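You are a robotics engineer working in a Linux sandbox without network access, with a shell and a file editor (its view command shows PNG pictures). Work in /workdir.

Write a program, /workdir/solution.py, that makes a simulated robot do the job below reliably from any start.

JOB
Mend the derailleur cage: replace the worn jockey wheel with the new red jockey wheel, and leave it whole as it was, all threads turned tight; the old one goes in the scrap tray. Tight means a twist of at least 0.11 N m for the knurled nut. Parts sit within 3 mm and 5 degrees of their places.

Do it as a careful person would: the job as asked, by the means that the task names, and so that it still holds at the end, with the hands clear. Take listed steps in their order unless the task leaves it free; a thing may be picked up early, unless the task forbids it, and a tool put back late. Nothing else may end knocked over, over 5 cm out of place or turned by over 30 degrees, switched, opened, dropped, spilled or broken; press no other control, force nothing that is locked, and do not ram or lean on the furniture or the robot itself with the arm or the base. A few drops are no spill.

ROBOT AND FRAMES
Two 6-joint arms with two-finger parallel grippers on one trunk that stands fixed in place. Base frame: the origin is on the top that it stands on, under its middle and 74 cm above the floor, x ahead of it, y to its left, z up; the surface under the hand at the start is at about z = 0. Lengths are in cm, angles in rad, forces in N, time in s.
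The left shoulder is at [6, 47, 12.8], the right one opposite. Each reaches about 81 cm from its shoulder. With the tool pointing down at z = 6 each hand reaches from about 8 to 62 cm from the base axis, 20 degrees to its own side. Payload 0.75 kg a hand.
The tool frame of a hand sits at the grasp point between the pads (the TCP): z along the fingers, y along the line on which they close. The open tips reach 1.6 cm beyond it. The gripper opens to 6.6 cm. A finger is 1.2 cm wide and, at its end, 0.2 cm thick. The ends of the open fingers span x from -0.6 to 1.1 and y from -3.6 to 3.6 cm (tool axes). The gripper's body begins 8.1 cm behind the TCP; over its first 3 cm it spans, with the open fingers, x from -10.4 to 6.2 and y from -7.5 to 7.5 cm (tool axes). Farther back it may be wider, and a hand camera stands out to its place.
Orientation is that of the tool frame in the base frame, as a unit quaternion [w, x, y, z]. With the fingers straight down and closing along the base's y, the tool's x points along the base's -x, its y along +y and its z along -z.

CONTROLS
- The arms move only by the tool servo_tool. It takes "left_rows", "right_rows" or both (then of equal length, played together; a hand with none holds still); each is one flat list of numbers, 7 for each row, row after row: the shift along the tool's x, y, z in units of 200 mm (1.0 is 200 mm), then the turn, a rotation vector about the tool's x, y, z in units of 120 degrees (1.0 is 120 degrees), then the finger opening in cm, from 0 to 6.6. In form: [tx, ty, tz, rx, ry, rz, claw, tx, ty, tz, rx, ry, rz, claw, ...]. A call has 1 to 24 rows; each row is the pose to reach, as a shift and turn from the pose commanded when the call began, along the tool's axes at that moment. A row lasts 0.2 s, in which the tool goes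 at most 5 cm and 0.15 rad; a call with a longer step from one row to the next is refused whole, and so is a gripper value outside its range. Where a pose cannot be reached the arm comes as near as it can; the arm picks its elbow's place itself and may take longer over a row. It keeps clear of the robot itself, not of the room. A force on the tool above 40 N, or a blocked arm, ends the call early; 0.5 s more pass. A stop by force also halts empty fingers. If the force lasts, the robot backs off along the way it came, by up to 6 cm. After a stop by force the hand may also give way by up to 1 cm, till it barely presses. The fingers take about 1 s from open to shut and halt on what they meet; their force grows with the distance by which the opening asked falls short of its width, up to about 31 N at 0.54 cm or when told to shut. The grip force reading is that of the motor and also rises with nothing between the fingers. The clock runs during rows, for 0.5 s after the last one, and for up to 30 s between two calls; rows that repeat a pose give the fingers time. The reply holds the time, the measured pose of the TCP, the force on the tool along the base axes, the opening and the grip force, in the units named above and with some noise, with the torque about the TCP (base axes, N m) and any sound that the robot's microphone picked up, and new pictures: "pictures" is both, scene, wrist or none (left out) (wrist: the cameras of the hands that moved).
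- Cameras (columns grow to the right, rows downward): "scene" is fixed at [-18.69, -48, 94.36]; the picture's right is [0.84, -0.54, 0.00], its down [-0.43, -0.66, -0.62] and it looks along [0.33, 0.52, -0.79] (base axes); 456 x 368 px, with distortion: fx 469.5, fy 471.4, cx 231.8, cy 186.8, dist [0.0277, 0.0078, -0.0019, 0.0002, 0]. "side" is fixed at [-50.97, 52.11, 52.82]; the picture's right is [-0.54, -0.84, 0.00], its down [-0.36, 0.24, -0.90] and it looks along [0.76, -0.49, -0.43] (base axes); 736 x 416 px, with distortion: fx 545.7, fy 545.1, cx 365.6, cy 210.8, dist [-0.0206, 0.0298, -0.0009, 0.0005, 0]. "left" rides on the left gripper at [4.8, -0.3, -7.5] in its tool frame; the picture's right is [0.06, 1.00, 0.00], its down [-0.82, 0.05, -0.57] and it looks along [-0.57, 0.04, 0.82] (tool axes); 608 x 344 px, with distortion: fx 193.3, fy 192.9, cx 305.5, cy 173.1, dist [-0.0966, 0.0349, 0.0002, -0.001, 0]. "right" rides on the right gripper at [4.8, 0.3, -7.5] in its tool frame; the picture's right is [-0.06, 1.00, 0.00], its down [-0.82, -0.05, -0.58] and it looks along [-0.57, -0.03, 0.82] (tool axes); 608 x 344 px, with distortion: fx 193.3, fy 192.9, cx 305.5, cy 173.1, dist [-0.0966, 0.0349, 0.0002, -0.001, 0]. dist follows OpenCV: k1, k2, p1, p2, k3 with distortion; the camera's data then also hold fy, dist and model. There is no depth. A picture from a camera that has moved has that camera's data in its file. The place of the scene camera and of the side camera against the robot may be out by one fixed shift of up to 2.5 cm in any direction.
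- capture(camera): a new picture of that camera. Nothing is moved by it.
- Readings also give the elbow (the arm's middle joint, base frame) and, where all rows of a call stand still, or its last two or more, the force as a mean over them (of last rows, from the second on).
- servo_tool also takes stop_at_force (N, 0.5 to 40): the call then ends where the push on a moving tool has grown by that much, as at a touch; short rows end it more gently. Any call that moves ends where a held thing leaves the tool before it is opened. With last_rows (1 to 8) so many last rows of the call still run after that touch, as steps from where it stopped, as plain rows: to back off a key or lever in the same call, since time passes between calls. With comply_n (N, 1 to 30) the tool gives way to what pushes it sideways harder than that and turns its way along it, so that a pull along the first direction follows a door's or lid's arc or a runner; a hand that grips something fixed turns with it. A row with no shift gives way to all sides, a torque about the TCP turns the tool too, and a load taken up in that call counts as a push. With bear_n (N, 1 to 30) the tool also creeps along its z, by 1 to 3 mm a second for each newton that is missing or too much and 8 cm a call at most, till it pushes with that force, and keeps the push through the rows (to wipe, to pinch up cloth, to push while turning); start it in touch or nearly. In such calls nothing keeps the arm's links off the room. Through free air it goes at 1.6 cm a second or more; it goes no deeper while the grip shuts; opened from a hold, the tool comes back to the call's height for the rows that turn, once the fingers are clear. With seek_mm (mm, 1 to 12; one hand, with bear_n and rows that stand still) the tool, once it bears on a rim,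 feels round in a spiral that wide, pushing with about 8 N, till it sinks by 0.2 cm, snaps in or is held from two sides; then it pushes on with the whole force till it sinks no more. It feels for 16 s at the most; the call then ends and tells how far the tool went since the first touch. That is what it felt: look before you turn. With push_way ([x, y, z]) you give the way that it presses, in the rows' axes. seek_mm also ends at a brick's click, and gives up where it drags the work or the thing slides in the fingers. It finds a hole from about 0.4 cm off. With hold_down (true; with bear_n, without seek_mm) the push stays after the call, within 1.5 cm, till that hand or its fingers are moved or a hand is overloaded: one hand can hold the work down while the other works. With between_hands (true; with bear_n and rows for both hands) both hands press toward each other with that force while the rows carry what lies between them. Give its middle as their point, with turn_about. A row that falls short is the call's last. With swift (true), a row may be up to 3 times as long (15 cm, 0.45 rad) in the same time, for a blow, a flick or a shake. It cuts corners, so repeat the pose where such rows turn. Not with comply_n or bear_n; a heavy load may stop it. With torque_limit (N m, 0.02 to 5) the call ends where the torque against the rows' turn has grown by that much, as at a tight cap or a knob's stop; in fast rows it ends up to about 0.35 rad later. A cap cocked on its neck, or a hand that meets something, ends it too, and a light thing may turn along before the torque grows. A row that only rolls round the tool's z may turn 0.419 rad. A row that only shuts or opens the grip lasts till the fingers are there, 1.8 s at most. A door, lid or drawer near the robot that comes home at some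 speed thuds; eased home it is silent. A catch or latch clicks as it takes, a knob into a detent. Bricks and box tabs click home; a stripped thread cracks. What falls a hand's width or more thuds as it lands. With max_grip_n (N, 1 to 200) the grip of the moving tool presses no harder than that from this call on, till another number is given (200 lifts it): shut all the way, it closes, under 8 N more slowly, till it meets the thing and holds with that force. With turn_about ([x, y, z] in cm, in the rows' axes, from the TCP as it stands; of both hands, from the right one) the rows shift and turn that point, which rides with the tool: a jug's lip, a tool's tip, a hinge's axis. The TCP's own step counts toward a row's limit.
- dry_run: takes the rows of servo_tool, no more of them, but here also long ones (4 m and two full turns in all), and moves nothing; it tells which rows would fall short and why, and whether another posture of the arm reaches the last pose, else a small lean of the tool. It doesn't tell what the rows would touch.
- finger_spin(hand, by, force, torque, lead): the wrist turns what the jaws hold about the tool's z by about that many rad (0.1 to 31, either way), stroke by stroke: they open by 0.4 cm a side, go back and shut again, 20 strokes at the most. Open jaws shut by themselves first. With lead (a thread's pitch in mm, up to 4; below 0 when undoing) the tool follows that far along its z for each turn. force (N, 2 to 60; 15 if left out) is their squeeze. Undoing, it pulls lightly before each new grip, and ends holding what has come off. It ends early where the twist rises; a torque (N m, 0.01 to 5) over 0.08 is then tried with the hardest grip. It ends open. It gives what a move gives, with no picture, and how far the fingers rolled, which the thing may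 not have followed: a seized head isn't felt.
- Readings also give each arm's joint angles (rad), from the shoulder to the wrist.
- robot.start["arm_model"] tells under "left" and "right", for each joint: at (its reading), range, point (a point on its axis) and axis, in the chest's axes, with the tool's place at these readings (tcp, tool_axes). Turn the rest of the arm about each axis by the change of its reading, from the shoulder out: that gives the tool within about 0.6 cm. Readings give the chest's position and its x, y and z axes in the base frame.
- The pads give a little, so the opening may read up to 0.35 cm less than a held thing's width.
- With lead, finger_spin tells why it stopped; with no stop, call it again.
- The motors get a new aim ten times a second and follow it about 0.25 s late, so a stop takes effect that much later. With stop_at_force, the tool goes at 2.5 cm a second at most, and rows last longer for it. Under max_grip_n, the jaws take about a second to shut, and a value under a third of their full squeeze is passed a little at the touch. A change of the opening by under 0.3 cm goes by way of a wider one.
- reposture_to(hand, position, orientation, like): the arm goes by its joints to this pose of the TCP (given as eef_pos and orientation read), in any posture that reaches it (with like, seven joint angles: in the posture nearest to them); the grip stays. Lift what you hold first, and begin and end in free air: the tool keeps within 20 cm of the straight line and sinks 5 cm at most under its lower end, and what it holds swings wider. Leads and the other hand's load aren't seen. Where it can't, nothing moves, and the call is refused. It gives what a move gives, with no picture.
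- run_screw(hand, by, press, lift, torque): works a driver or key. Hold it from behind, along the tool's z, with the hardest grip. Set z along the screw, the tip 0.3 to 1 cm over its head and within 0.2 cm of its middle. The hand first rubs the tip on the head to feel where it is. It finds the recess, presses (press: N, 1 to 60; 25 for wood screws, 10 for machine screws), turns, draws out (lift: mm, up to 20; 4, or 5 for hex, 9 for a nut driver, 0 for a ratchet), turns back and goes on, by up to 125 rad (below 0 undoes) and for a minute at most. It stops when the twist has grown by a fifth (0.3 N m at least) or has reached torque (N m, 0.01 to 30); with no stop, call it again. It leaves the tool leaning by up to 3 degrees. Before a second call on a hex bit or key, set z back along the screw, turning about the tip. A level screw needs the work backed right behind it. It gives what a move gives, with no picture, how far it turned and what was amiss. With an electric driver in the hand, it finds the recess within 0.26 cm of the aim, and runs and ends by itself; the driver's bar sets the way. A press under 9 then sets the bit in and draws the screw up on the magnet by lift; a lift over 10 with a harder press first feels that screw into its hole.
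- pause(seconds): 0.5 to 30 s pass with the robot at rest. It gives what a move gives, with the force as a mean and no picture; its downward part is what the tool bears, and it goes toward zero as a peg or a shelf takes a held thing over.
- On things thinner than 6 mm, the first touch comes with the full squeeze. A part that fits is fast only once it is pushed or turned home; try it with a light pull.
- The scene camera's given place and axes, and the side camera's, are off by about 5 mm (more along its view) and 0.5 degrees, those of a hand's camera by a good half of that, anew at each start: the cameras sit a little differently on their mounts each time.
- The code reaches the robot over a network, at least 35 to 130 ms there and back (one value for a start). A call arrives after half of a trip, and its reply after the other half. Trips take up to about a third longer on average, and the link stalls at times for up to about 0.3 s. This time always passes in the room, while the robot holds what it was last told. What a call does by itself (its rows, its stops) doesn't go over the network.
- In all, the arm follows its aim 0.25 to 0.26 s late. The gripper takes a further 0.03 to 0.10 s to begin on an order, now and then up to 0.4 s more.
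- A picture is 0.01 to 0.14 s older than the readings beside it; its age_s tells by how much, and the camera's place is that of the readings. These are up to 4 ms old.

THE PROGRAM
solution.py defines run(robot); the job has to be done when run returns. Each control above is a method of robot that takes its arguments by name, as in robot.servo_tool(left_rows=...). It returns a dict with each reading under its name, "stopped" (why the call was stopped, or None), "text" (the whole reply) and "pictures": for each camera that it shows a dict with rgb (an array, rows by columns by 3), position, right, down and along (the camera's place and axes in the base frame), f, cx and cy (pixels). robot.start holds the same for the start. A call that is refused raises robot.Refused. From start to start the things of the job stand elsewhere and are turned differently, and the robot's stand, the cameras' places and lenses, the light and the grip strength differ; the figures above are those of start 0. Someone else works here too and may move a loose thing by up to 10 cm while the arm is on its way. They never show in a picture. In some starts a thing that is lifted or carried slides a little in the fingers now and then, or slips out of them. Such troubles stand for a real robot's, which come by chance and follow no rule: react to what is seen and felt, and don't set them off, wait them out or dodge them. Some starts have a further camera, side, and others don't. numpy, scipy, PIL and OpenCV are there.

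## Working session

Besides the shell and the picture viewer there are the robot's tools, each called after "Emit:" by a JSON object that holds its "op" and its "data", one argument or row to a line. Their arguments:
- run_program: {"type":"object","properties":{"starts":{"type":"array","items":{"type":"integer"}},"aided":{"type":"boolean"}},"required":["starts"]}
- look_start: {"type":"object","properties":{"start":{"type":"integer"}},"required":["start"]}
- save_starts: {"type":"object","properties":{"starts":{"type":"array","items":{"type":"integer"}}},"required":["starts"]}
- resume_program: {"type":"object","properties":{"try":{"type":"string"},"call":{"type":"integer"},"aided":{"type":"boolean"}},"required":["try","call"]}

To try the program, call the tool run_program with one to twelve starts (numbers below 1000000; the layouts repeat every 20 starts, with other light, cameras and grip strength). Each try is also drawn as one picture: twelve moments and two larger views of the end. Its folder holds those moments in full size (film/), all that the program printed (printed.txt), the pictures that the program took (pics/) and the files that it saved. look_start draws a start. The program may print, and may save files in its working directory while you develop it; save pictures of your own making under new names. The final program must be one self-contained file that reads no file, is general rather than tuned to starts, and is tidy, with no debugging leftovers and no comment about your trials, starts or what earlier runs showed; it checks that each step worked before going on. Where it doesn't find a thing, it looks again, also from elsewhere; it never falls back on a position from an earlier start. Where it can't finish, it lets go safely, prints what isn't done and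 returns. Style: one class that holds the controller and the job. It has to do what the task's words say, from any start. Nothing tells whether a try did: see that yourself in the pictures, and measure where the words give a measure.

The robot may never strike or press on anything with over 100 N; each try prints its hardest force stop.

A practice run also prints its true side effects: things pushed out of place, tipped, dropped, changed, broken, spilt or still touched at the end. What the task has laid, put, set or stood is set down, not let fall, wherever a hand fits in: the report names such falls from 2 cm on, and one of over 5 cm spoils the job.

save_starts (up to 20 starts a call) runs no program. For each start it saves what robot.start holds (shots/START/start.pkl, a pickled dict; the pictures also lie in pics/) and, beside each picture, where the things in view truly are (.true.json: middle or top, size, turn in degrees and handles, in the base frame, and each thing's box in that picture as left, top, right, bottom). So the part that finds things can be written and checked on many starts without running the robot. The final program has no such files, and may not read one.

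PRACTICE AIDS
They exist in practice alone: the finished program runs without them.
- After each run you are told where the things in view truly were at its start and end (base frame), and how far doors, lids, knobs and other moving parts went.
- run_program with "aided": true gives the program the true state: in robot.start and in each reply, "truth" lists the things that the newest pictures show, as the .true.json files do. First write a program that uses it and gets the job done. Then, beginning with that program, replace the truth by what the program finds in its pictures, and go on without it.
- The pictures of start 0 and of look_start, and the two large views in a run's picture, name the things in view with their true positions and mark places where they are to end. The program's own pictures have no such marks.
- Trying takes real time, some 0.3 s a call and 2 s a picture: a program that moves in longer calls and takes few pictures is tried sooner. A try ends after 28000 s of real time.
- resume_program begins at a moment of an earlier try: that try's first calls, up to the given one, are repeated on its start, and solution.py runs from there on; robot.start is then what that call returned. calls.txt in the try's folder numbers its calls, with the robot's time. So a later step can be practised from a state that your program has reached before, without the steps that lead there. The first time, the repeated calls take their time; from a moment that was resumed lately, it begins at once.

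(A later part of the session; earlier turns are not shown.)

Emit:
{"op": "run_program", "data": {
  "starts": [0],
  "aided": true
}}

```text
start 0: the program ran to its end; ended at 32 s after 24 calls; force stops 0; side effects: none; picture: runs/002_start0/film.png
truly, at the start (base frame, cm): red jockey wheel middle [12.0, 4.2, 5.4], turned -90.0 degrees; bearing seal middle [12.0, 4.2, 6.0], turned -90.0 degrees; red jockey wheel middle [10.4, -23.2, 2.2], turned -62.0 degrees; bearing seal middle [12.0, -4.2, 6.0], turned -90.0 degrees; cage plate middle [12.0, 0.0, 7.3], turned -90.0 degrees; knurled nut middle [12.0, 4.2, 7.7], turned -90.0 degrees; knurled nut middle [12.0, -4.2, 7.7], turned -90.0 degrees; worn jockey wheel middle [12.0, -4.2, 5.4], turned -90.0 degrees; scrap tray top [12.0, 28.0, 0.4], turned -90.0 degrees; oil can middle [49.8, 43.0, 9.3], turned -104.0 degrees; masking tape middle [52.2, -43.0, 1.3], turned -76.0 degrees; scrap tray middle [12.0, 28.0, 1.5], turned -90.0 degrees; leaflet middle [43.2, -1.1, 13.3], turned -88.0 degrees; wheel rest middle [10.4, -23.2, 0.9], turned -62.0 degrees
truly, at the end (base frame, cm): red jockey wheel middle [12.0, 4.2, 5.4], turned -90.0 degrees; bearing seal middle [12.0, 4.2, 6.0], turned -90.0 degrees; red jockey wheel middle [10.4, -23.2, 2.2], turned -62.0 degrees; bearing seal middle [12.0, -4.2, 6.0], turned -90.0 degrees; cage plate middle [12.0, 0.0, 7.3], turned -90.0 degrees; knurled nut middle [12.0, 4.2, 7.7], turned -90.0 degrees; knurled nut middle [12.0, -4.2, 7.7], turned -90.0 degrees; worn jockey wheel middle [12.0, -4.2, 5.4], turned -90.0 degrees; scrap tray top [12.0, 28.0, 0.4], turned -90.0 degrees; wheel rest middle [10.4, -23.2, 0.9], turned -62.0 degrees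; oil can middle [49.8, 43.0, 9.3], turned -104.0 degrees; scrap tray middle [12.0, 28.0, 1.5], turned -90.0 degrees; leaflet middle [43.2, -1.1, 13.3], turned -88.0 degrees
, -0.3] M [0.01, 0.01, 0.02] w 4.99 g 0.1
7  right t 10.0 pos [12.39 -4.45 11.54] err [ 0.39 -0.25 -0.46] rerr [-0.8  -1.26 -0.11] F [0.3, 0.3, 1.3] M [0.03, 0.0, 0.01] w 4.0 g 0.0
8  right t 11.6 pos [12.35 -4.47 11.52] err [ 0.35 -0.27 -0.48] rerr [-0.8  -1.03 -0.23] F [-1.0, -0.7, 0.5] M [0.03, -0.02, 0.03] w 3.0 g 0.1
9  right t 13.2 pos [12.25 -4.48 11.52] err [ 0.25 -0.28 -0.48] rerr [-0.92 -0.8  -0.23] F [0.1, -1.5, -0.5] M [0.02, -0.02, 0.03] w 1.99 g 0.2
10  right t 14.8 pos [12.35 -4.52 11.52] err [ 0.35 -0.32 -0.48] rerr [-1.03 -1.15 -0.11] F [-0.2, -1.0, 0.4] M [0.02, 0.02, -0.02] w 1.0 g 0.1
11  right t 16.3 pos [12.35 -4.47 11.5 ] err [ 0.35 -0.27 -0.5 ] rerr [-0.8  -1.15 -0.11] F [0.1, 0.4, 0.7] M [-0.04, 0.01, 0.0] w 0.0 g 24.6
12  right t 18.5 pos [12.28 -4.52 11.44] err [ 0.28 -0.32 -0.56] rerr [-0.92 -0.92 -0.23] F [-0.1, -0.5, 0.7] M [-0.02, -0.01, 0.03] w 6.55 g 0.1
13  right t 19.9 pos [12.31 -4.55 11.33] err [ 0.31 -0.35 -0.67] rerr [-1.18 -0.91 -0.45] F [-0.7, -1.6, -0.3] M [0.03, -0.02, -0.02] w 6.55 g 0.1
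14  right t 21.3 pos [12.28 -4.51 11.33] err [ 0.28 -0.31 -0.67] rerr [-1.08 -0.89 -0.67] F [0.3, 1.1, 0.2] M [-0.04, 0.03, -0.02] w 6.55 g 0.0
15  right t 22.7 pos [12.32 -4.56 11.32] err [ 0.32 -0.36 -0.68] rerr [-1.13 -0.97 -0.65] F [0.0, -1.8, -0.6] M [0.02, 0.03, 0.0] w 6.55 g 0.1
17  right t 23.7 pos [12.51 -0.69 11.05] err [ 0.51 -0.69 -0.95] rerr [-1.46 -0.97 -0.16] F [-0.6, -4.5, -1.3] M [0.05, 0.03, 0.03] w 6.55 g 0.1
18  right t 24.7 pos [12.49  3.53 10.92] err [ 0.49 -0.67 -1.08] rerr [-1.62 -0.97 -0.16] F [-0.8, -5.5, -0.9] M [0.02, -0.02, 0.04] w 6.55 g 0.0
19  right t 26.3 pos [12.2  -9.83 11.13] err [ 0.2   0.17 -0.87] rerr [-1.62 -0.97 -0.16] F [0.6, 4.4, 0.0] M [0.02, 0.0, -0.02] w 6.55 g 0.0
20  right t 27.3 pos [ 12.4  -12.09   6.58] err [ 0.4  -0.09 -0.42] rerr [-1.13 -0.97 -0.16] F [0.4, 1.8, 0.8] M [0.01, 0.01, -0.09] w 6.55 g 0.0
21  right t 28.2 pos [ 12.25 -12.68  10.72] err [ 0.25 -0.68 -1.28] rerr [-2.27 -0.81 -0.32] F [-0.1, -0.7, -1.8] M [0.04, 0.01, -0.04] w 6.55 g 0.0
22  right t 29.6 pos [ 10.69 -22.96  11.69] err [ 0.29  0.24 -0.31] rerr [-0.89 -1.05 -0.08] F [0.7, 2.7, -0.5] M [0.07, 0.01, -0.06] w 6.55 g 0.2
23  right t 30.6 pos [ 10.71 -23.19   6.19] err [0.31 0.01 0.19] rerr [-0.41 -1.05  0.  ] F [0.2, 1.3, 1.6] M [-0.04, 0.0, -0.01] w 6.55 g 0.1
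24  right t 32.0 pos [ 10.55 -23.49  16.95] err [ 0.15 -0.29 -1.05] rerr [-1.78 -0.81 -0.16] F [0.2, 0.2, -0.9] M [-0.01, 0.02, -0.02] w 6.55 g 0.1
```

```bash
cd /workdir; ls runs/002_start0 runs/002_start0/*/; head -c 5000 runs/002_start0/printed.txt; cat runs/002_start0/calls.txt | cut -c1-200 | head
```

```text
runs/002_start0:
calls.txt
film
film.png
log.pkl
pics
printed.txt
solution.py

runs/002_start0/film/:
00_0s.png
01_3s.png
02_3s.png
03_5s.png
04_7s.png
05_13s.png
06_13s.png
07_18s.png
08_24s.png
09_30s.png
10_30s.png
11_32s.png

runs/002_start0/pics/:
000_left.json
000_left.png
000_right.json
000_right.png
000_scene.json
000_scene.png
000_side.json
000_side.png
001_right.json
001_right.png
001_scene.json
001_scene.png
002_right.json
002_right.png
002_scene.json
002_scene.png
003_right.json
003_right.png
004_right.json
004_right.png
004_scene.json
004_scene.png
005_side.json
005_side.png
006_right.json
006_right.png
007_right.json
007_right.png
008_right.json
008_right.png
009_right.json
009_right.png
011_right.json
011_right.png
012_right.json
012_right.png
013_right.json
013_right.png
015_right.json
015_right.png
016_right.json
016_right.png
017_right.json
017_right.png
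018_side.json
018_side.png
019_right.json
019_right.png
021_right.json
021_right.png
022_right.json
022_right.png
023_right.json
023_right.png
024_right.json
024_right.png
025_right.json
025_right.png
027_right.json
027_right.png
028_right.json
028_right.png
/workdir/runs/002_start0 ['Refused', 'start']
[{'name': 'red jockey wheel', 'centre': [12.0, 4.2, 5.4], 'size': [5.4, 5.4, 0.8], 'yaw': -90.0, 'tilt': 0, 'foot_top_z': [5.0, 5.8]}, {'name': 'bearing seal', 'centre': [12.0, 4.2, 6.0], 'size': [2.7, 2.7, 0.4], 'yaw': -90.0, 'tilt': 0, 'foot_top_z': [5.8, 6.2]}, {'name': 'red jockey wheel', 'centre': [10.4, -23.2, 2.2], 'size': [5.4, 5.4, 0.8], 'yaw': -62.0, 'tilt': 0, 'foot_top_z': [1.8, 2.6]}, {'name': 'bearing seal', 'centre': [12.0, -4.2, 6.0], 'size': [2.7, 2.7, 0.4], 'yaw': -90.0, 'tilt': 0, 'foot_top_z': [5.8, 6.2]}, {'name': 'cage plate', 'centre': [12.0, 0.0, 7.3], 'size': [11.3, 2.9, 1.3], 'yaw': -90.0, 'tilt': 0, 'foot_top_z': [6.7, 8.0]}, {'name': 'knurled nut', 'centre': [12.0, 4.2, 7.7], 'size': [1.9, 1.9, 1.1], 'yaw': -90.0, 'tilt': 0, 'foot_top_z': [7.1, 8.2]}, {'name': 'knurled nut', 'centre': [12.0, -4.2, 7.7], 'size': [1.9, 1.9, 1.1], 'yaw': -90.0, 'tilt': 0, 'foot_top_z': [7.1, 8.2]}, {'name': 'worn jockey wheel', 'centre': [12.0, -4.2, 5.4], 'size': [5.4, 5.4, 0.8], 'yaw': -90.0, 'tilt': 0, 'foot_top_z': [5.0, 5.8]}, {'name': 'scrap tray', 'top': [12.0, 28.0, 0.4], 'size': [12.4, 9.4], 'yaw': -90.0}, {'name': 'oil can', 'centre': [49.8, 43.0, 9.3], 'size': [18.6, 7.8, 18.6], 'yaw': -104.0, 'tilt': 0, 'foot_top_z': [0.0, 18.6], 'handles': [[47.6, 34.2, 6.0]]}, {'name': 'masking tape', 'centre': [52.2, -43.0, 1.3], 'size': [11.2, 11.2, 2.5], 'yaw': -76.0, 'tilt': 0, 'foot_top_z': [0.0, 2.5]}, {'name': 'scrap tray', 'centre': [12.0, 28.0, 1.5], 'size':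 [13.0, 10.0, 3.0], 'yaw': -90.0, 'tilt': 0, 'foot_top_z': [0.0, 3.0]}, {'name': 'leaflet', 'centre': [43.2, -1.1, 13.3], 'size': [42.0, 19.3, 26.5], 'yaw': -88.0, 'tilt': 0, 'foot_top_z': [0.0, 26.5]}, {'name': 'wheel rest', 'centre': [10.4, -23.2, 0.9], 'size': [9.0, 7.5, 1.8], 'yaw': -62.0, 'tilt': 0, 'foot_top_z': [0.0, 1.8]}]
1  right t 2.6 pos [ 21.77 -25.5   21.69] err [-0.23 -0.5  -0.31] rerr [-0.8  -0.11  0.  ] F [-1.4, -1.7, -2.1] M [0.02, 0.02, 0.03] w 6.6 g 0.0
t: 2.6
left_eef_pos: [37.07, 37.5, 24.26]
left_orientation: [-0.01, 0.001, 1.0, 0.005]
left_contact_force: [0.5, 0.7, 0.1]
left_moment: [-0.03, 0.0, -0.04]
left_gripper_width: 6.6
left_gripper_force: 0.0
left_joint angles: [0.298, -0.099, 0.0, 1.637, -0.003, 1.625, 0.297]
left_elbow: [8.79, 46.09, 43.2]
right_eef_pos: [21.77, -25.5, 21.69]
right_orientation: [0.001, 0.0, 1.0, -0.007]
right_contact_force: [-1.4, -1.7, -2.1]
right_moment: [0.02, 0.02, 0.03]
right_gripper_width: 6.6
right_gripper_force: 0.0
right_joint angles: [0.944, -0.297, 0.0, 1.92, -0.009, 1.529, 0.944]
right_elbow: [4.2, -49.51, 43.21]
right joints allow a turn about the tool's z of: [2.094, -4.014]
chest position: [0.01, -0.0, 12.81]
chest axes: [[1.0, 0.0, 0.0], [0.0, 1.0, 0.0], [0.0, 0.0, 1.0]]
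dict_keys(['stopped', 'text', 't', 'left_eef_pos', 'left_orientation', 'left_contact_force', 'left_moment', 'left_gripper_width', 'left_gripper_force', 'left_joint angles', 'left_elbow', 'right_eef_pos', 'right_orientation', 'right_contact_force', 'right_moment', 'right_gripper_width', 'right_gripper_force', 'right_joint angles', 'right_elbow', "right joints allow a turn about the tool's z of", 'chest position', 'chest axes', 'truth', 'pictures'])
2  right t 4.8 pos [14.19 -4.57 21.09] err [ 0.19 -0.37 -0.91] rerr [-1.15 -0.8   0.23] F [0.4, -5.3, -1.3] M [0.0, 0.05, 0.01] w 6.6 g 0.0
3  right t 6.0 pos [13.43 -4.28 15.79] err [ 0.43 -0.08 -0.21] rerr [-0.34 -1.03  0.  ] F [0.0, 0.6, 1.2] M [0.0, 0.0, 0.0] w 6.6 g 0.1
4  right t 7.0 pos [12.4  -4.4  11.86] err [ 0.4  -0.2  -0.14] rerr [-0.34 -1.03  0.  ] F [0.1, -0.1, 1.5] M [-0.01, 0.03, -0.02] w 6.6 g 0.1
taken dict_keys(['stopped', 'text', 'taken', 'truth', 'pictures'])
6  right t 8.6 pos [12.37 -4.41 11.72] err [ 0.37 -0.21 -0.28] rerr [-0.46 -1.15 -0.11] F [0.9, 0.3, -0.3] M [0.01, 0.01, 0.02] w 4.99 g 0.1
7  right t 10.0 pos [12.39 -4.45 11.54] err [ 0.39 -0.25 -0.46] rerr [-0.8  -1.26 -0.11] F [0.3, 0.3, 1.3] M [0.03, 0.0, 0.01] w 4.0 g 0.0
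8  right t 11.6 pos [12.35 -4.47 11.52] err [ 0.35 -0.27 -0.48] rerr [-0.8  -1.03 -0.23] F [-1.0, -0.7, 0.5] M [0.03, -0.02, 0.03] w 3.0 g 0.1
9  right t 13.2 pos [12.25 -4.48 11.52] err [ 0.25 -0.28 -0.48] rerr [-0.92 -0.8  -0.23] F [0.1, -1.5, -0.5] M [0.02, -0.02, 0.03] w 1.99 g 0.2
10  right t 14.8 pos [12.35 -4.52 11.52] err [ 0.35 -0.32 -0.48] rerr [-1.03 -1.15 -0.11] F [-0.2, -1.0, 0.4] M [0.02, 0.02, -0.02] w 1.0 g 0.1
11  right t 16.3 pos [12.35 -4.47 11.5 ] err [ 0.35 -0.27 -0.5 ] rerr [-0.8  -1.15 -0.11] F [0.1, 0.4, 0.7] M [-0.04, 0.01, 0.0] w 0.0 g 24.6
12  right t 18.5 pos [12.28 -4.52 11.44] err [ 0.28 -0.32 -0.56] rerr [-0.92 -0.92 -0.23] F [-0.1, -0.5, 0.7] M [-0.02, -0.01, 0.03] w 6.55 g 0.1
13  right t 19.9 pos [12.31 -4.55 11.33] err [ 0.31 -0.35 -0.67] rerr [-1.18 -0.91 -0.45] F [-0.7, -1.6, -0.3] M [0.03, -0.02, -0.02] w 6.55 g 0.1
14  right t 21.3 pos [12.28 -4.51 11.33] err [ 0.28 -0.31 -0.67] rerr [-1.08 -0.89 -0.67] F [0.3, 1.1, 0.2] M [-0.04, 01 2.6 s servo_tool
2 4.8 s servo_tool
3 6.0 s servo_tool
4 7.0 s servo_tool
5 7.1 s capture
6 8.6 s servo_tool
7 10.0 s servo_tool
8 11.6 s servo_tool
9 13.2 s servo_tool
10 14.8 s servo_tool
```

View /workdir/runs/002_start0/film.png

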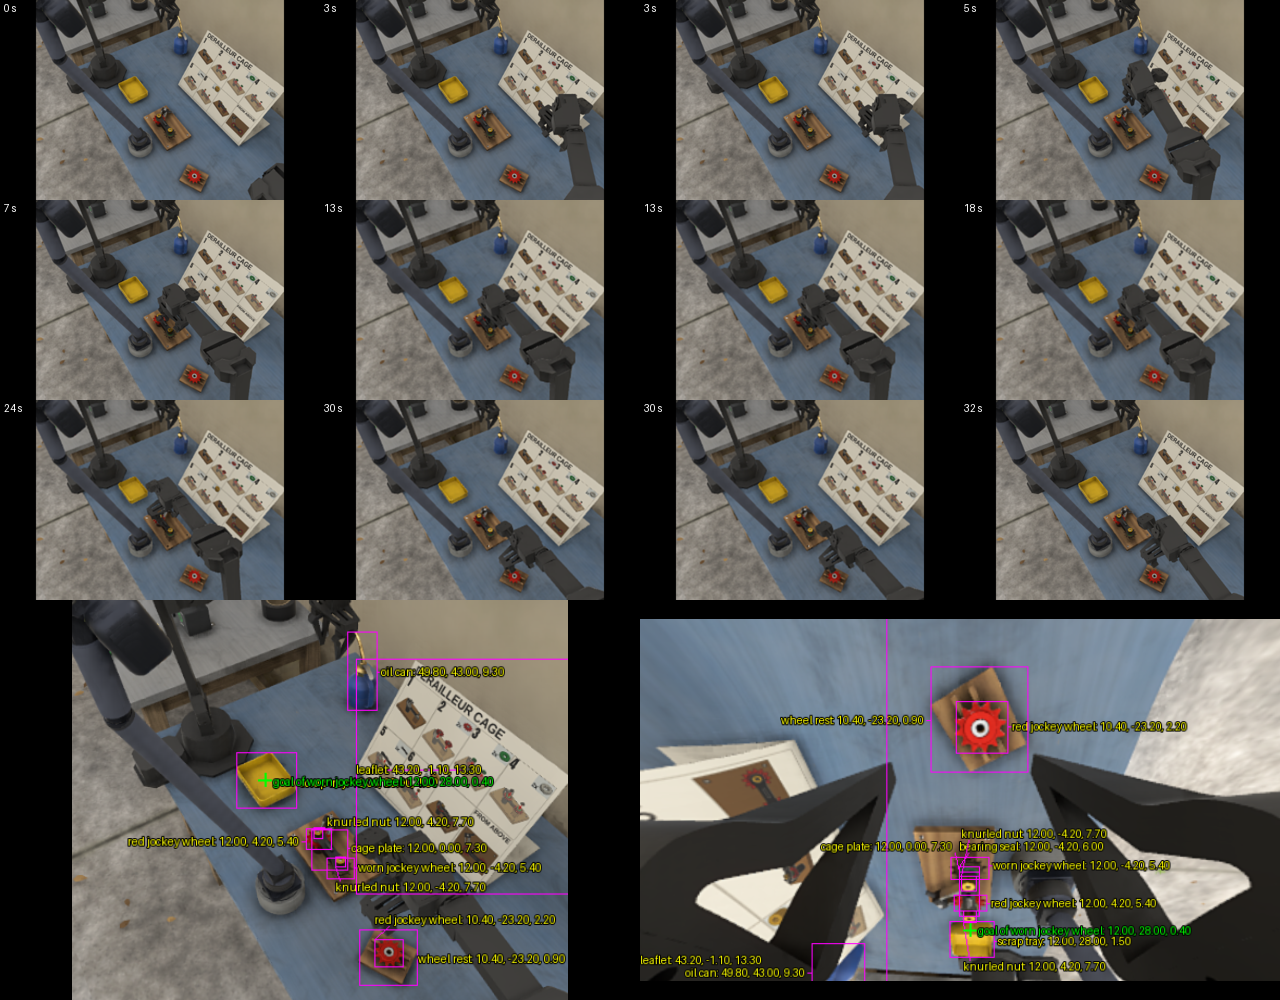

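```bash
cd /workdir; cat > v/mont.py <<'E'
import sys,pickle,cv2,numpy as np
# usage: mont.py run out cam cols scale x0,y0,x1,y1 idx...
run,out,cam,cols,sc,box=sys.argv[1:7]; idx=[int(a) for a in sys.argv[7:]]
import glob
run=glob.glob(f'runs/{run}*')[0]
L=pickle.load(open(run+'/log.pkl','rb')); cols=int(cols); sc=float(sc)
if not idx: idx=[i for i,e in enumerate(L) if cam in e.get('pictures',{})]
ims=[]
for i in idx:
    im=L[i]['pictures'][cam]['rgb'][...,::-1]
    if box!='-':
        x0,y0,x1,y1=map(int,box.split(',')); im=im[y0:y1,x0:x1]
    im=cv2.resize(im,None,fx=sc,fy=sc,interpolation=cv2.INTER_CUBIC)
    cv2.putText(im,f"{i} {L[i]['tag']}",(3,14),0,0.5,(0,255,255),1); ims.append(im)
while len(ims)%cols: ims.append(ims[0]*0)
cv2.imwrite('v/'+out+'.png',np.vstack([np.hstack(ims[i:i+cols]) for i in range(0,len(ims),cols)]))
E
python3 v/mont.py 002 a right 2 1.5 - 2 4 11 15 20 23; python3 v/mont.py 002 b right 2 4 200,40,440,220 4 15 17 23
```

```text
(no output)
```

View /workdir/v/a.png

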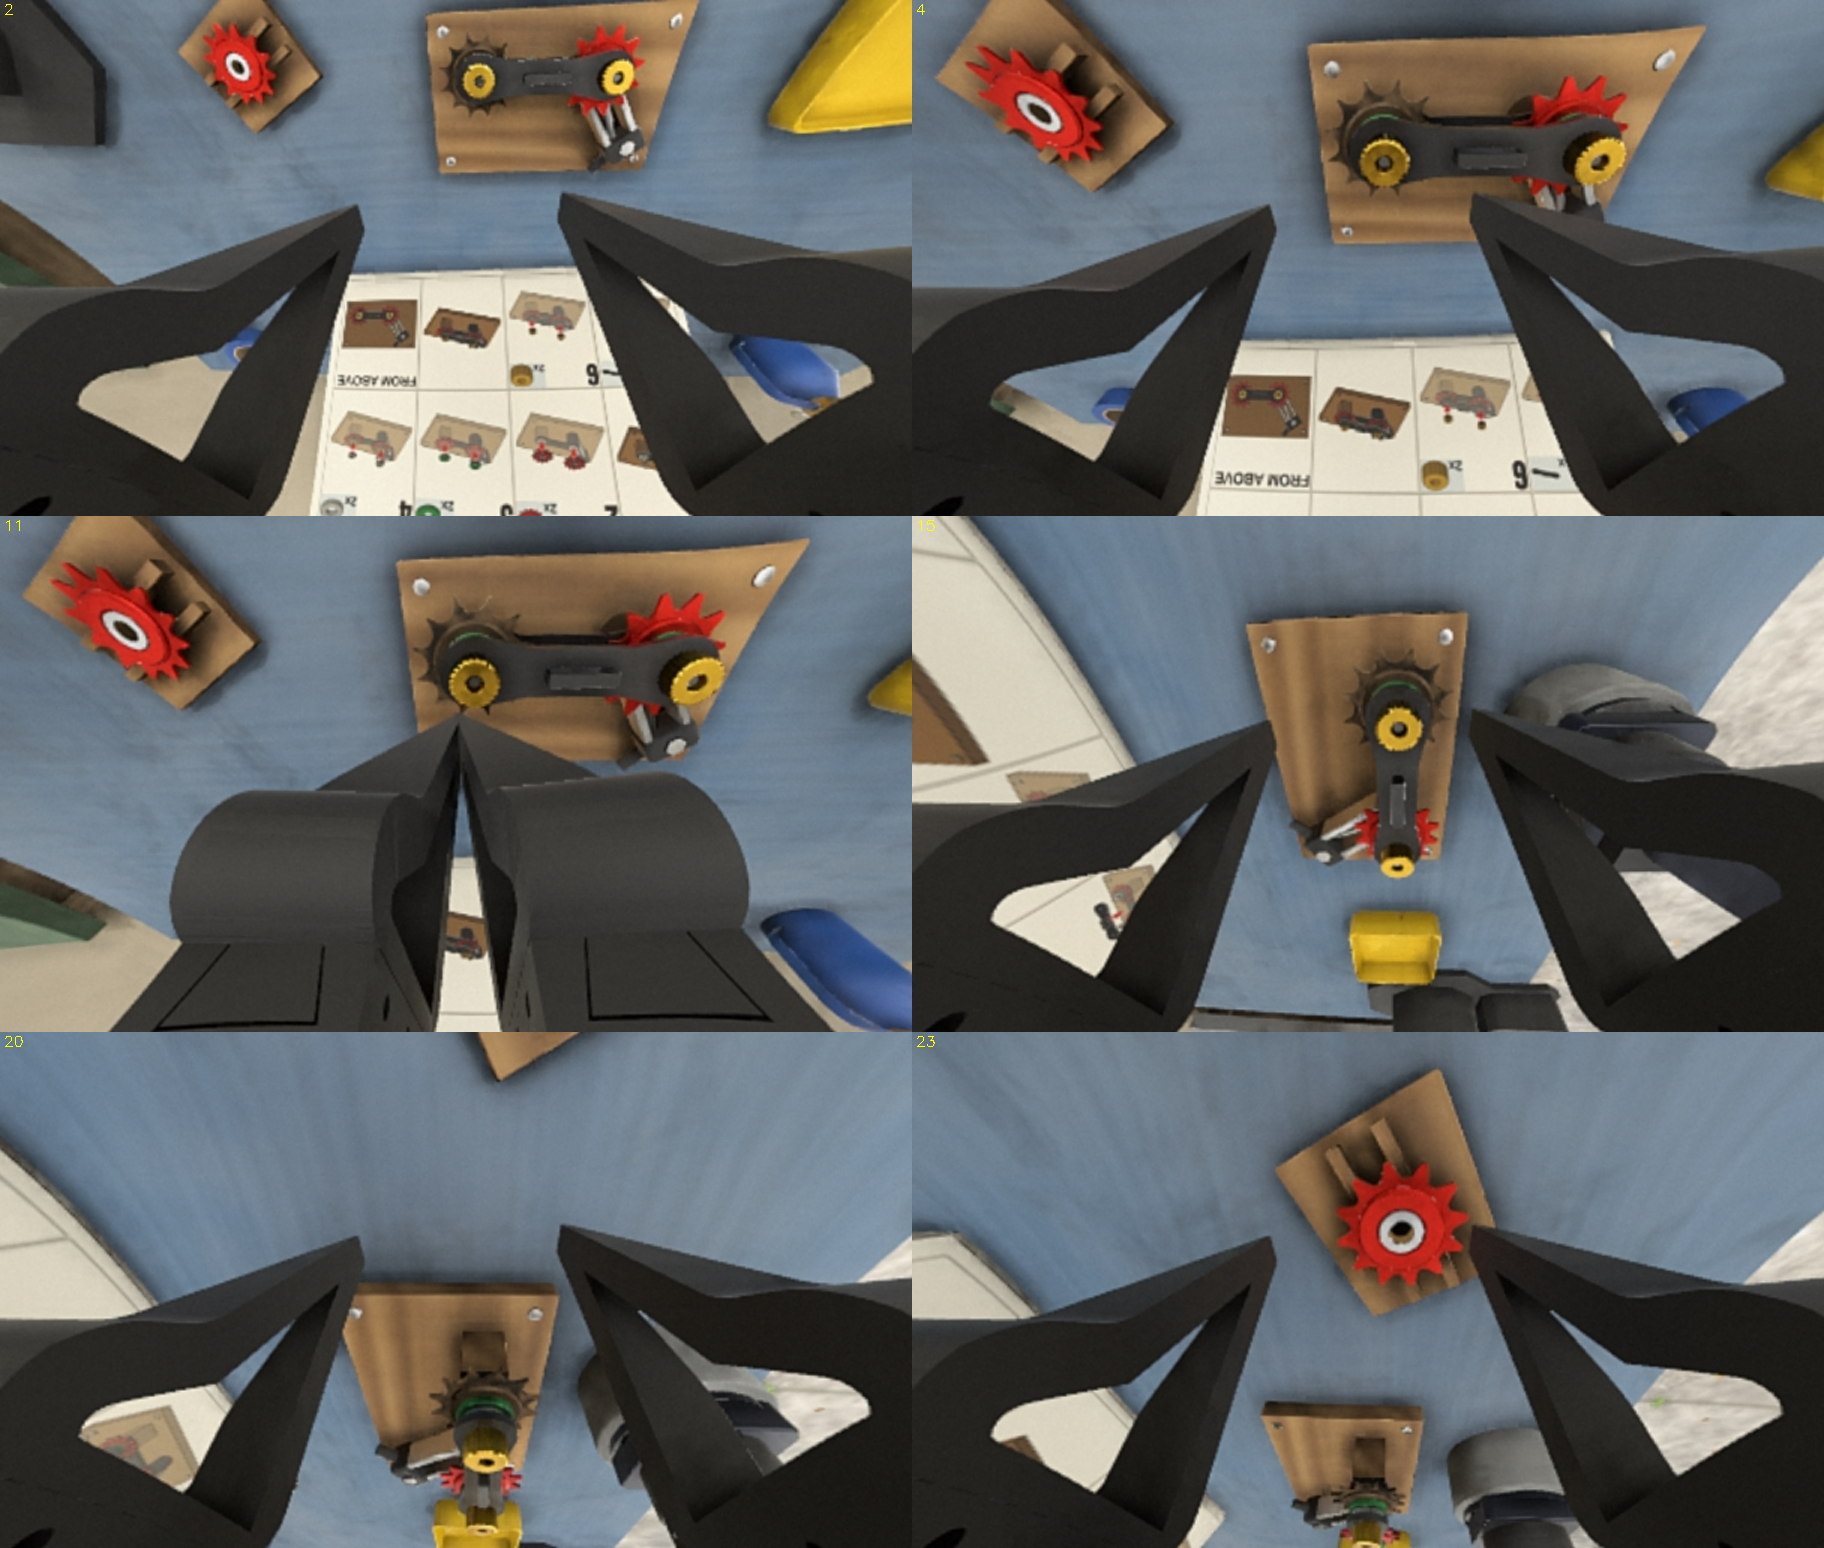

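View /workdir/v/b.png

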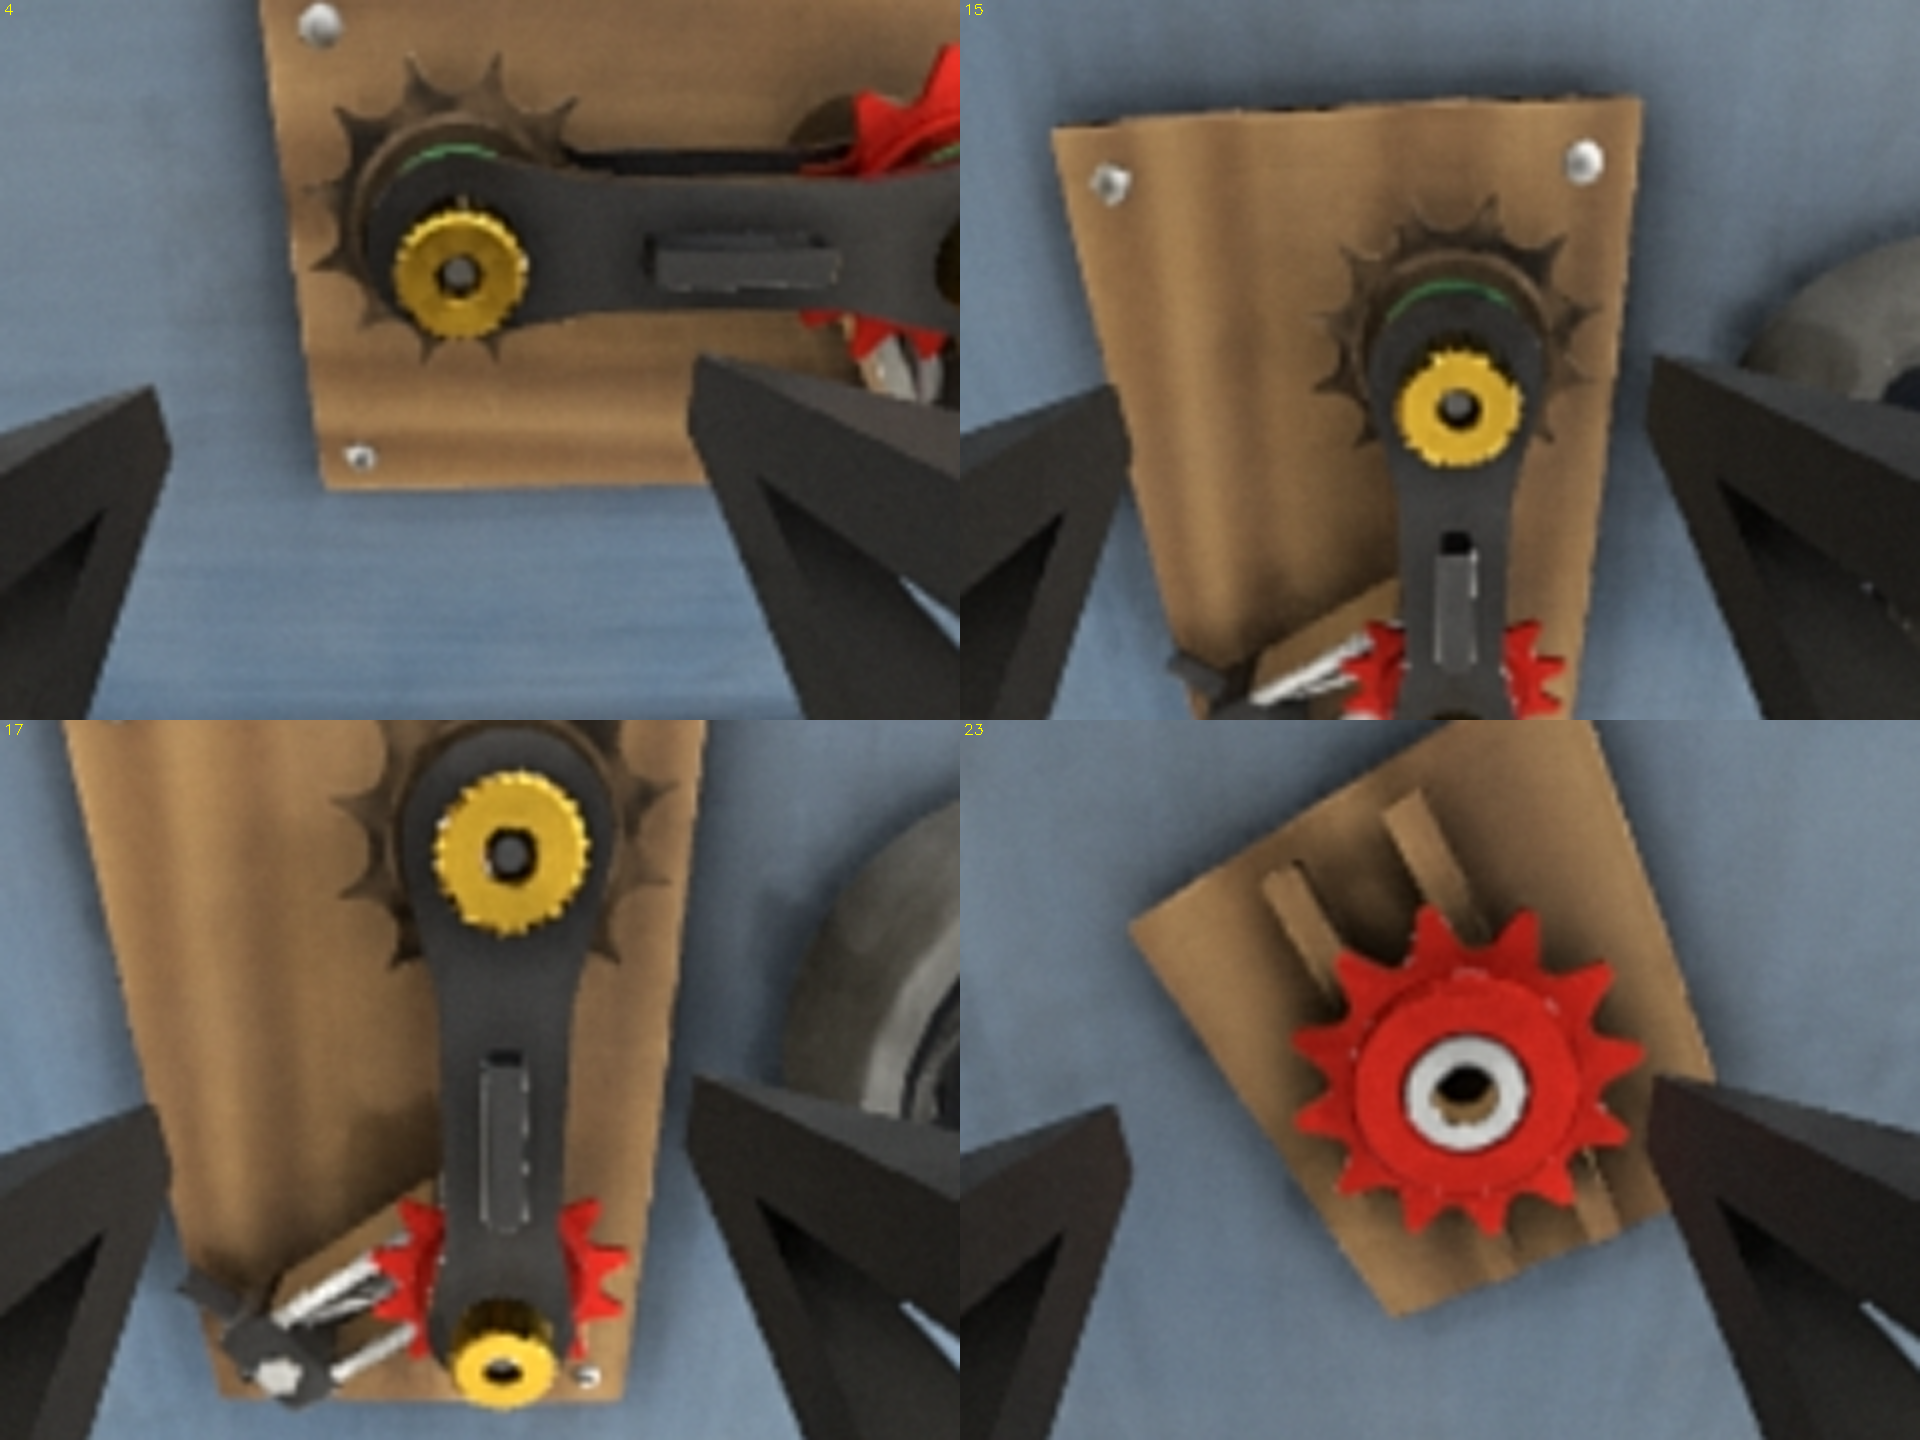

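```bash
cd /workdir; cat > dev/vis.py <<'E'
import numpy as np, cv2, pickle, glob
from scipy.spatial.transform import Rotation as Rot
from scipy.optimize import least_squares
from scipy import ndimage as ndi
np.set_printoptions(precision=3,suppress=True,linewidth=200)
def rv(v): return Rot.from_rotvec(v).as_matrix()
def lg(R): return Rot.from_matrix(R).as_rotvec()
def q2R(q): return Rot.from_quat([q[1],q[2],q[3],q[0]]).as_matrix()
def load(r): return pickle.load(open(glob.glob(f'/workdir/runs/{r}*')[0]+'/log.pkl','rb'))
def campose(p):
    R=np.array([p['right'],p['down'],p['along']]).T; U,_,V=np.linalg.svd(R); return np.array(p['position'],float),U@V
def proj(p,c,R,X):
    Y=(np.asarray(X,float)-c)@R; x=Y[...,0]/Y[...,2]; y=Y[...,1]/Y[...,2]; k1,k2,p1,p2,k3=p['dist']; r=x*x+y*y
    g=1+r*(k1+r*(k2+r*k3))
    return np.stack([p['f']*(x*g+2*p1*x*y+p2*(r+2*x*x))+p['cx'],p['fy']*(y*g+p1*(r+2*y*y)+2*p2*x*y)+p['cy']],-1)
def rays(p,uv):
    K=np.array([[p['f'],0,p['cx']],[0,p['fy'],p['cy']],[0,0,1.]])
    n=cv2.undistortPointsIter(np.asarray(uv,float).reshape(-1,1,2),K,np.array(p['dist'],float),None,None,(3,50,1e-9)).reshape(-1,2)
    return np.c_[n,np.ones(len(n))]
def onz(p,c,R,uv,z):
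    d=rays(p,uv)@R.T; return c+d*((z-c[2])/d[:,2])[:,None]
E
cat > dev/a1.py <<'E'
from vis import *
L=load('002')
# hand-picked rough points
obs={2:{'s0':(443/1.5,32/1.5),'s1':(677/1.5,21/1.5),'s2':(451/1.5,162/1.5),'n0':(479/1.5,81/1.5),'n1':(619/1.5,77/1.5)},
4:{'s0':((1332-912)/1.5,69/1.5),'s1':((1665-912)/1.5,60/1.5),'s2':((1347-912)/1.5,232/1.5),'n0':(200+460/4,40+274/4),'n1':((1602-912)/1.5,161/1.5)},
15:{'s2':(200+150/4,40+185/4),'s0':(200+624/4,40+162/4),'n0':(200+500/4,40+408/4),'n1':((1397-912)/1.5,(867-516)/1.5)}}
for i,o in obs.items():
    p=L[i]['pictures']['right']; c,R=campose(p)
    for k,uv in o.items(): print(i,k,onz(p,c,R,[np.array(uv)-.5],1.2 if k[0]=='s' else 8.2))
p=L[4]['pictures']['right']; c,R=campose(p)
print(onz(p,c,R,[((1308-912)/1.5,45/1.5),((1706-912)/1.5,26/1.5),((1334-912)/1.5,243/1.5)],1.2))
for e in L:
    if 'right' in e.get('pictures',{}):
        c,R=campose(e['pictures']['right']); T=q2R(e['right_orientation']); print(T.T@(c-e['right_eef_pos']),np.degrees(lg(T.T@R)),e['pictures']['right']['age_s'],e['right_joint angles'])
for s in range(20):
    e=pickle.load(open(f'../shots/{s}/start.pkl','rb'))
    for h in('right','left'):
        p=e['pictures'][h];c,R=campose(p); T=q2R(e[h+'_orientation']); print(s,h,T.T@(c-e[h+'_eef_pos']),np.degrees(lg(T.T@R)),p['f'],p['fy'],p['cx'],p['cy'],p['dist'])
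E
cd dev; python3 a1.py
```

```text
2 s0 [[ 7.3   -5.778  1.2  ]]
2 s1 [[ 7.439 11.806  1.2  ]]
2 s2 [[17.443 -5.901  1.2  ]]
2 n0 [[10.39  -3.373  8.2  ]]
2 n1 [[10.457  5.166  8.2  ]]
4 s0 [[ 7.726 -6.241  1.2  ]]
4 s1 [[ 8.185 11.432  1.2  ]]
4 s2 [[17.825 -6.516  1.2  ]]
4 n0 [[10.793 -3.808  8.2  ]]
4 n1 [[11.05   4.718  8.2  ]]
15 s2 [[18.135 -6.789  1.2  ]]
15 s0 [[ 7.978 -6.522  1.2  ]]
15 n0 [[11.112 -4.21   8.2  ]]
15 n1 [[11.386  4.24   8.2  ]]
[[ 6.594 -7.298  1.2  ]
 [ 7.085 12.53   1.2  ]
 [18.771 -7.529  1.2  ]]
[ 4.885  0.315 -7.424] [-26.867 -28.607  90.164] 0.023 [0.0, -0.065, 0.0, 1.735, 0.002, 1.494, 0.0]
[ 4.865  0.326 -7.405] [-26.769 -28.509  90.267] 0.026 [0.944, -0.297, 0.0, 1.92, -0.009, 1.529, 0.944]
[ 4.895  0.332 -7.437] [-26.795 -28.633  90.244] 0.044 [1.388, 0.264, 0.0, 1.278, -0.017, 1.618, 1.384]
[ 4.868  0.336 -7.401] [-26.793 -28.566  90.267] 0.031 [1.407, 0.271, 0.0, 1.445, -0.017, 1.429, 1.408]
[ 4.908  0.306 -7.391] [-26.821 -28.573  90.28 ] 0.042 [1.431, 0.288, 0.0, 1.553, -0.019, 1.304, 1.435]
[ 4.883  0.321 -7.422] [-26.797 -28.546  90.21 ] 0.041 [1.431, 0.29, 0.0, 1.555, -0.021, 1.302, 1.438]
[ 4.879  0.317 -7.414] [-26.806 -28.453  90.291] 0.041 [1.431, 0.295, 0.0, 1.555, -0.023, 1.302, 1.44]
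[ 4.919  0.317 -7.425] [-26.802 -28.501  90.202] 0.027 [1.431, 0.295, 0.0, 1.557, -0.019, 1.304, 1.44]
[ 4.878  0.312 -7.405] [-26.855 -28.512  90.262] 0.026 [1.431, 0.295, 0.0, 1.557, -0.016, 1.304, 1.44]
[ 4.894  0.338 -7.397] [-26.86  -28.444  90.283] 0.036 [1.431, 0.295, 0.0, 1.557, -0.021, 1.304, 1.44]
[ 4.894  0.317 -7.405] [-26.773 -28.515  90.244] 0.035 [1.433, 0.295, 0.0, 1.557, -0.021, 1.302, 1.44]
[ 4.904  0.333 -7.396] [-26.816 -28.525  90.193] 0.043 [1.433, 0.295, 0.0, 1.557, -0.017, 1.304, 1.44]
[ 4.874  0.391 -7.44 ] [-26.835 -28.563  90.27 ] 0.02 [1.433, 0.298, 0.0, 1.557, -0.019, 1.306, 0.922]
[ 4.795  0.419 -7.431] [-26.889 -28.471  90.178] 0.04 [1.433, 0.298, 0.0, 1.557, -0.017, 1.304, 0.4]
[ 4.704  0.441 -7.407] [-26.769 -28.46   90.292] 0.026 [1.433, 0.298, 0.0, 1.557, -0.021, 1.306, -0.122]
[ 4.701  0.43  -7.411] [-26.816 -28.415  90.267] 0.017 [1.44, 0.433, 0.0, 1.358, -0.021, 1.377, -0.126]
[ 4.723  0.42  -7.428] [-26.864 -28.49   90.175] 0.028 [1.45, 0.592, 0.0, 1.094, -0.021, 1.482, -0.117]
[ 4.733  0.4   -7.417] [-26.942 -28.474  90.289] 0.027 [1.415, 0.141, 0.0, 1.789, -0.021, 1.237, -0.145]
[ 4.719  0.43  -7.407] [-26.889 -28.516  90.297] 0.015 [1.401, 0.136, 0.0, 1.965, -0.023, 1.058, -0.155]
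[ 4.72   0.408 -7.426] [-26.878 -28.48   90.193] 0.025 [1.403, 0.068, 0.0, 1.902, -0.023, 1.21, -0.157]
[ 4.737  0.416 -7.426] [-26.883 -28.528  90.315] 0.025 [1.395, -0.291, 0.0, 2.258, -0.023, 1.187, -0.166]
[ 4.742  0.404 -7.405] [-26.87  -28.566  90.253] 0.036 [1.391, -0.202, 0.0, 2.386, -0.024, 0.963, -0.166]
[ 4.715  0.441 -7.444] [-26.712 -28.566  90.308] 0.046 [1.398, -0.356, 0.0, 2.131, -0.023, 1.396, -0.166]
0 right [ 4.885  0.315 -7.424] [-26.867 -28.607  90.164] 193.3 192.9 305.5 173.1 [-0.097  0.035  0.    -0.001  0.   ]
0 left [ 4.642 -0.258 -7.581] [-28.062 -26.469  83.654] 193.3 192.9 305.5 173.1 [-0.097  0.035  0.    -0.001  0.   ]
1 right [ 4.713  0.373 -7.439] [-26.949 -28.621  90.287] 193.3 192.9 305.5 173.1 [-0.097  0.035  0.    -0.001  0.   ]
1 left [ 4.756 -0.334 -7.548] [-28.075 -26.453  83.725] 193.3 192.9 305.5 173.1 [-0.097  0.035  0.    -0.001  0.   ]
2 right [ 4.885  0.34  -7.42 ] [-27.004 -28.468  90.149] 193.3 192.9 305.5 173.1 [-0.097  0.035  0.    -0.001  0.   ]
2 left [ 4.665 -0.303 -7.549] [-28.186 -26.398  83.552] 193.3 192.9 305.5 173.1 [-0.097  0.035  0.    -0.001  0.   ]
3 right [ 4.687  0.173 -7.419] [-26.94  -28.412  90.18 ] 193.3 192.9 305.5 173.1 [-0.097  0.035  0.    -0.001  0.   ]
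3 left [ 4.83  -0.258 -7.566] [-28.109 -26.324  83.614] 193.3 192.9 305.5 173.1 [-0.097  0.035  0.    -0.001  0.   ]
4 right [ 4.672  0.208 -7.411] [-26.975 -28.435  90.169] 193.3 192.9 305.5 173.1 [-0.097  0.035  0.    -0.001  0.   ]
4 left [ 4.857 -0.245 -7.555] [-28.152 -26.512  83.68 ] 193.3 192.9 305.5 173.1 [-0.097  0.035  0.    -0.001  0.   ]
5 right [ 4.771  0.393 -7.44 ] [-26.96  -28.53   90.211] 193.3 192.9 305.5 173.1 [-0.097  0.035  0.    -0.001  0.   ]
5 left [ 4.739 -0.351 -7.572] [-28.13  -26.444  83.515] 193.3 192.9 305.5 173.1 [-0.097  0.035  0.    -0.001  0.   ]
6 right [ 4.652  0.242 -7.459] [-26.953 -28.525  90.198] 193.3 192.9 305.5 173.1 [-0.097  0.035  0.    -0.001  0.   ]
6 left [ 4.795 -0.324 -7.518] [-28.136 -26.405  83.68 ] 193.3 192.9 305.5 173.1 [-0.097  0.035  0.    -0.001  0.   ]
7 right [ 4.673  0.313 -7.46 ] [-26.903 -28.608  90.119] 193.3 192.9 305.5 173.1 [-0.097  0.035  0.    -0.001  0.   ]
7 left [ 4.83  -0.298 -7.558] [-27.99  -26.492  83.62 ] 193.3 192.9 305.5 173.1 [-0.097  0.035  0.    -0.001  0.   ]
8 right [ 4.748  0.187 -7.468] [-26.82  -28.591  90.13 ] 193.3 192.9 305.5 173.1 [-0.097  0.035  0.    -0.001  0.   ]
8 left [ 4.775 -0.249 -7.517] [-27.991 -26.46   83.593] 193.3 192.9 305.5 173.1 [-0.097  0.035  0.    -0.001  0.   ]
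9 right [ 4.801  0.389 -7.412] [-26.898 -28.488  90.069] 193.3 192.9 305.5 173.1 [-0.097  0.035  0.    -0.001  0.   ]
9 left [ 4.661 -0.354 -7.569] [-28.104 -26.34   83.622] 193.3 192.9 305.5 173.1 [-0.097  0.035  0.    -0.001  0.   ]
10 right [ 4.602  0.298 -7.442] [-26.835 -28.439  89.97 ] 193.3 192.9 305.5 173.1 [-0.097  0.035  0.    -0.001  0.   ]
10 left [ 4.841 -0.314 -7.558] [-28.01  -26.417  83.522] 193.3 192.9 305.5 173.1 [-0.097  0.035  0.    -0.001  0.   ]
11 right [ 4.857  0.25  -7.415] [-26.781 -28.454  90.168] 193.3 192.9 305.5 173.1 [-0.097  0.035  0.    -0.001  0.   ]
11 left [ 4.686 -0.209 -7.539] [-28.079 -26.484  83.6  ] 193.3 192.9 305.5 173.1 [-0.097  0.035  0.    -0.001  0.   ]
12 right [ 4.789  0.23  -7.416] [-26.909 -28.642  90.177] 193.3 192.9 305.5 173.1 [-0.097  0.035  0.    -0.001  0.   ]
12 left [ 4.694 -0.287 -7.378] [-28.084 -26.461  83.696] 193.3 192.9 305.5 173.1 [-0.097  0.035  0.    -0.001  0.   ]
13 right [ 4.741  0.373 -7.422] [-26.942 -28.549  90.202] 193.3 192.9 305.5 173.1 [-0.097  0.035  0.    -0.001  0.   ]
13 left [ 4.734 -0.358 -7.531] [-28.128 -26.544  83.578] 193.3 192.9 305.5 173.1 [-0.097  0.035  0.    -0.001  0.   ]
14 right [ 4.672  0.363 -7.416] [-26.689 -28.522  90.248] 193.3 192.9 305.5 173.1 [-0.097  0.035  0.    -0.001  0.   ]
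14 left [ 4.837 -0.38  -7.566] [-27.975 -26.436  83.717] 193.3 192.9 305.5 173.1 [-0.097  0.035  0.    -0.001  0.   ]
15 right [ 4.809  0.189 -7.415] [-26.907 -28.578  90.096] 193.3 192.9 305.5 173.1 [-0.097  0.035  0.    -0.001  0.   ]
15 left [ 4.781 -0.209 -7.528] [-28.15  -26.467  83.501] 193.3 192.9 305.5 173.1 [-0.097  0.035  0.    -0.001  0.   ]
16 right [ 4.785  0.383 -7.45 ] [-26.858 -28.402  90.175] 193.3 192.9 305.5 173.1 [-0.097  0.035  0.    -0.001  0.   ]
16 left [ 4.74  -0.309 -7.529] [-28.139 -26.469  83.654] 193.3 192.9 305.5 173.1 [-0.097  0.035  0.    -0.001  0.   ]
17 right [ 4.632  0.237 -7.43 ] [-26.873 -28.409  90.171] 193.3 192.9 305.5 173.1 [-0.097  0.035  0.    -0.001  0.   ]
17 left [ 4.825 -0.309 -7.546] [-28.103 -26.309  83.595] 193.3 192.9 305.5 173.1 [-0.097  0.035  0.    -0.001  0.   ]
18 right [ 4.852  0.169 -7.417] [-26.934 -28.52   90.185] 193.3 192.9 305.5 173.1 [-0.097  0.035  0.    -0.001  0.   ]
18 left [ 4.711 -0.213 -7.568] [-28.122 -26.491  83.667] 193.3 192.9 305.5 173.1 [-0.097  0.035  0.    -0.001  0.   ]
19 right [ 4.868  0.324 -7.425] [-26.994 -28.586  90.248] 193.3 192.9 305.5 173.1 [-0.097  0.035  0.    -0.001  0.   ]
19 left [ 4.706 -0.213 -7.541] [-28.266 -26.535  83.645] 193.3 192.9 305.5 173.1 [-0.097  0.035  0.    -0.001  0.   ]
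```

```bash
cd /workdir; cat > dev/a2.py <<'E'
from vis import *
for h in('right','left'):
    ims=[]
    for s in range(20):
        e=pickle.load(open(f'../shots/{s}/start.pkl','rb'))
        im=e['pictures'][h]['rgb'][...,::-1]
        a=np.hstack([im[120:165,220:255],im[120:165,358:393]])
        a=cv2.resize(a,None,fx=5,fy=5,interpolation=cv2.INTER_NEAREST)
        a[::50]=(0,255,0);a[:,::50]=(0,255,0)
        ims.append(a)
    cv2.imwrite(f'../v/f{h}.png',np.vstack([np.hstack(ims[i:i+5]) for i in range(0,20,5)]))
ims=[pickle.load(open(f'../shots/{s}/start.pkl','rb'))['pictures']['right']['rgb'][...,::-1] for s in range(20)]
cv2.imwrite('../v/r.png',cv2.resize(np.vstack([np.hstack(ims[i:i+4]) for i in range(0,20,4)]),None,fx=.7,fy=.7,interpolation=cv2.INTER_AREA))
E
cd dev; python3 a2.py
```

```text
(no output)
```

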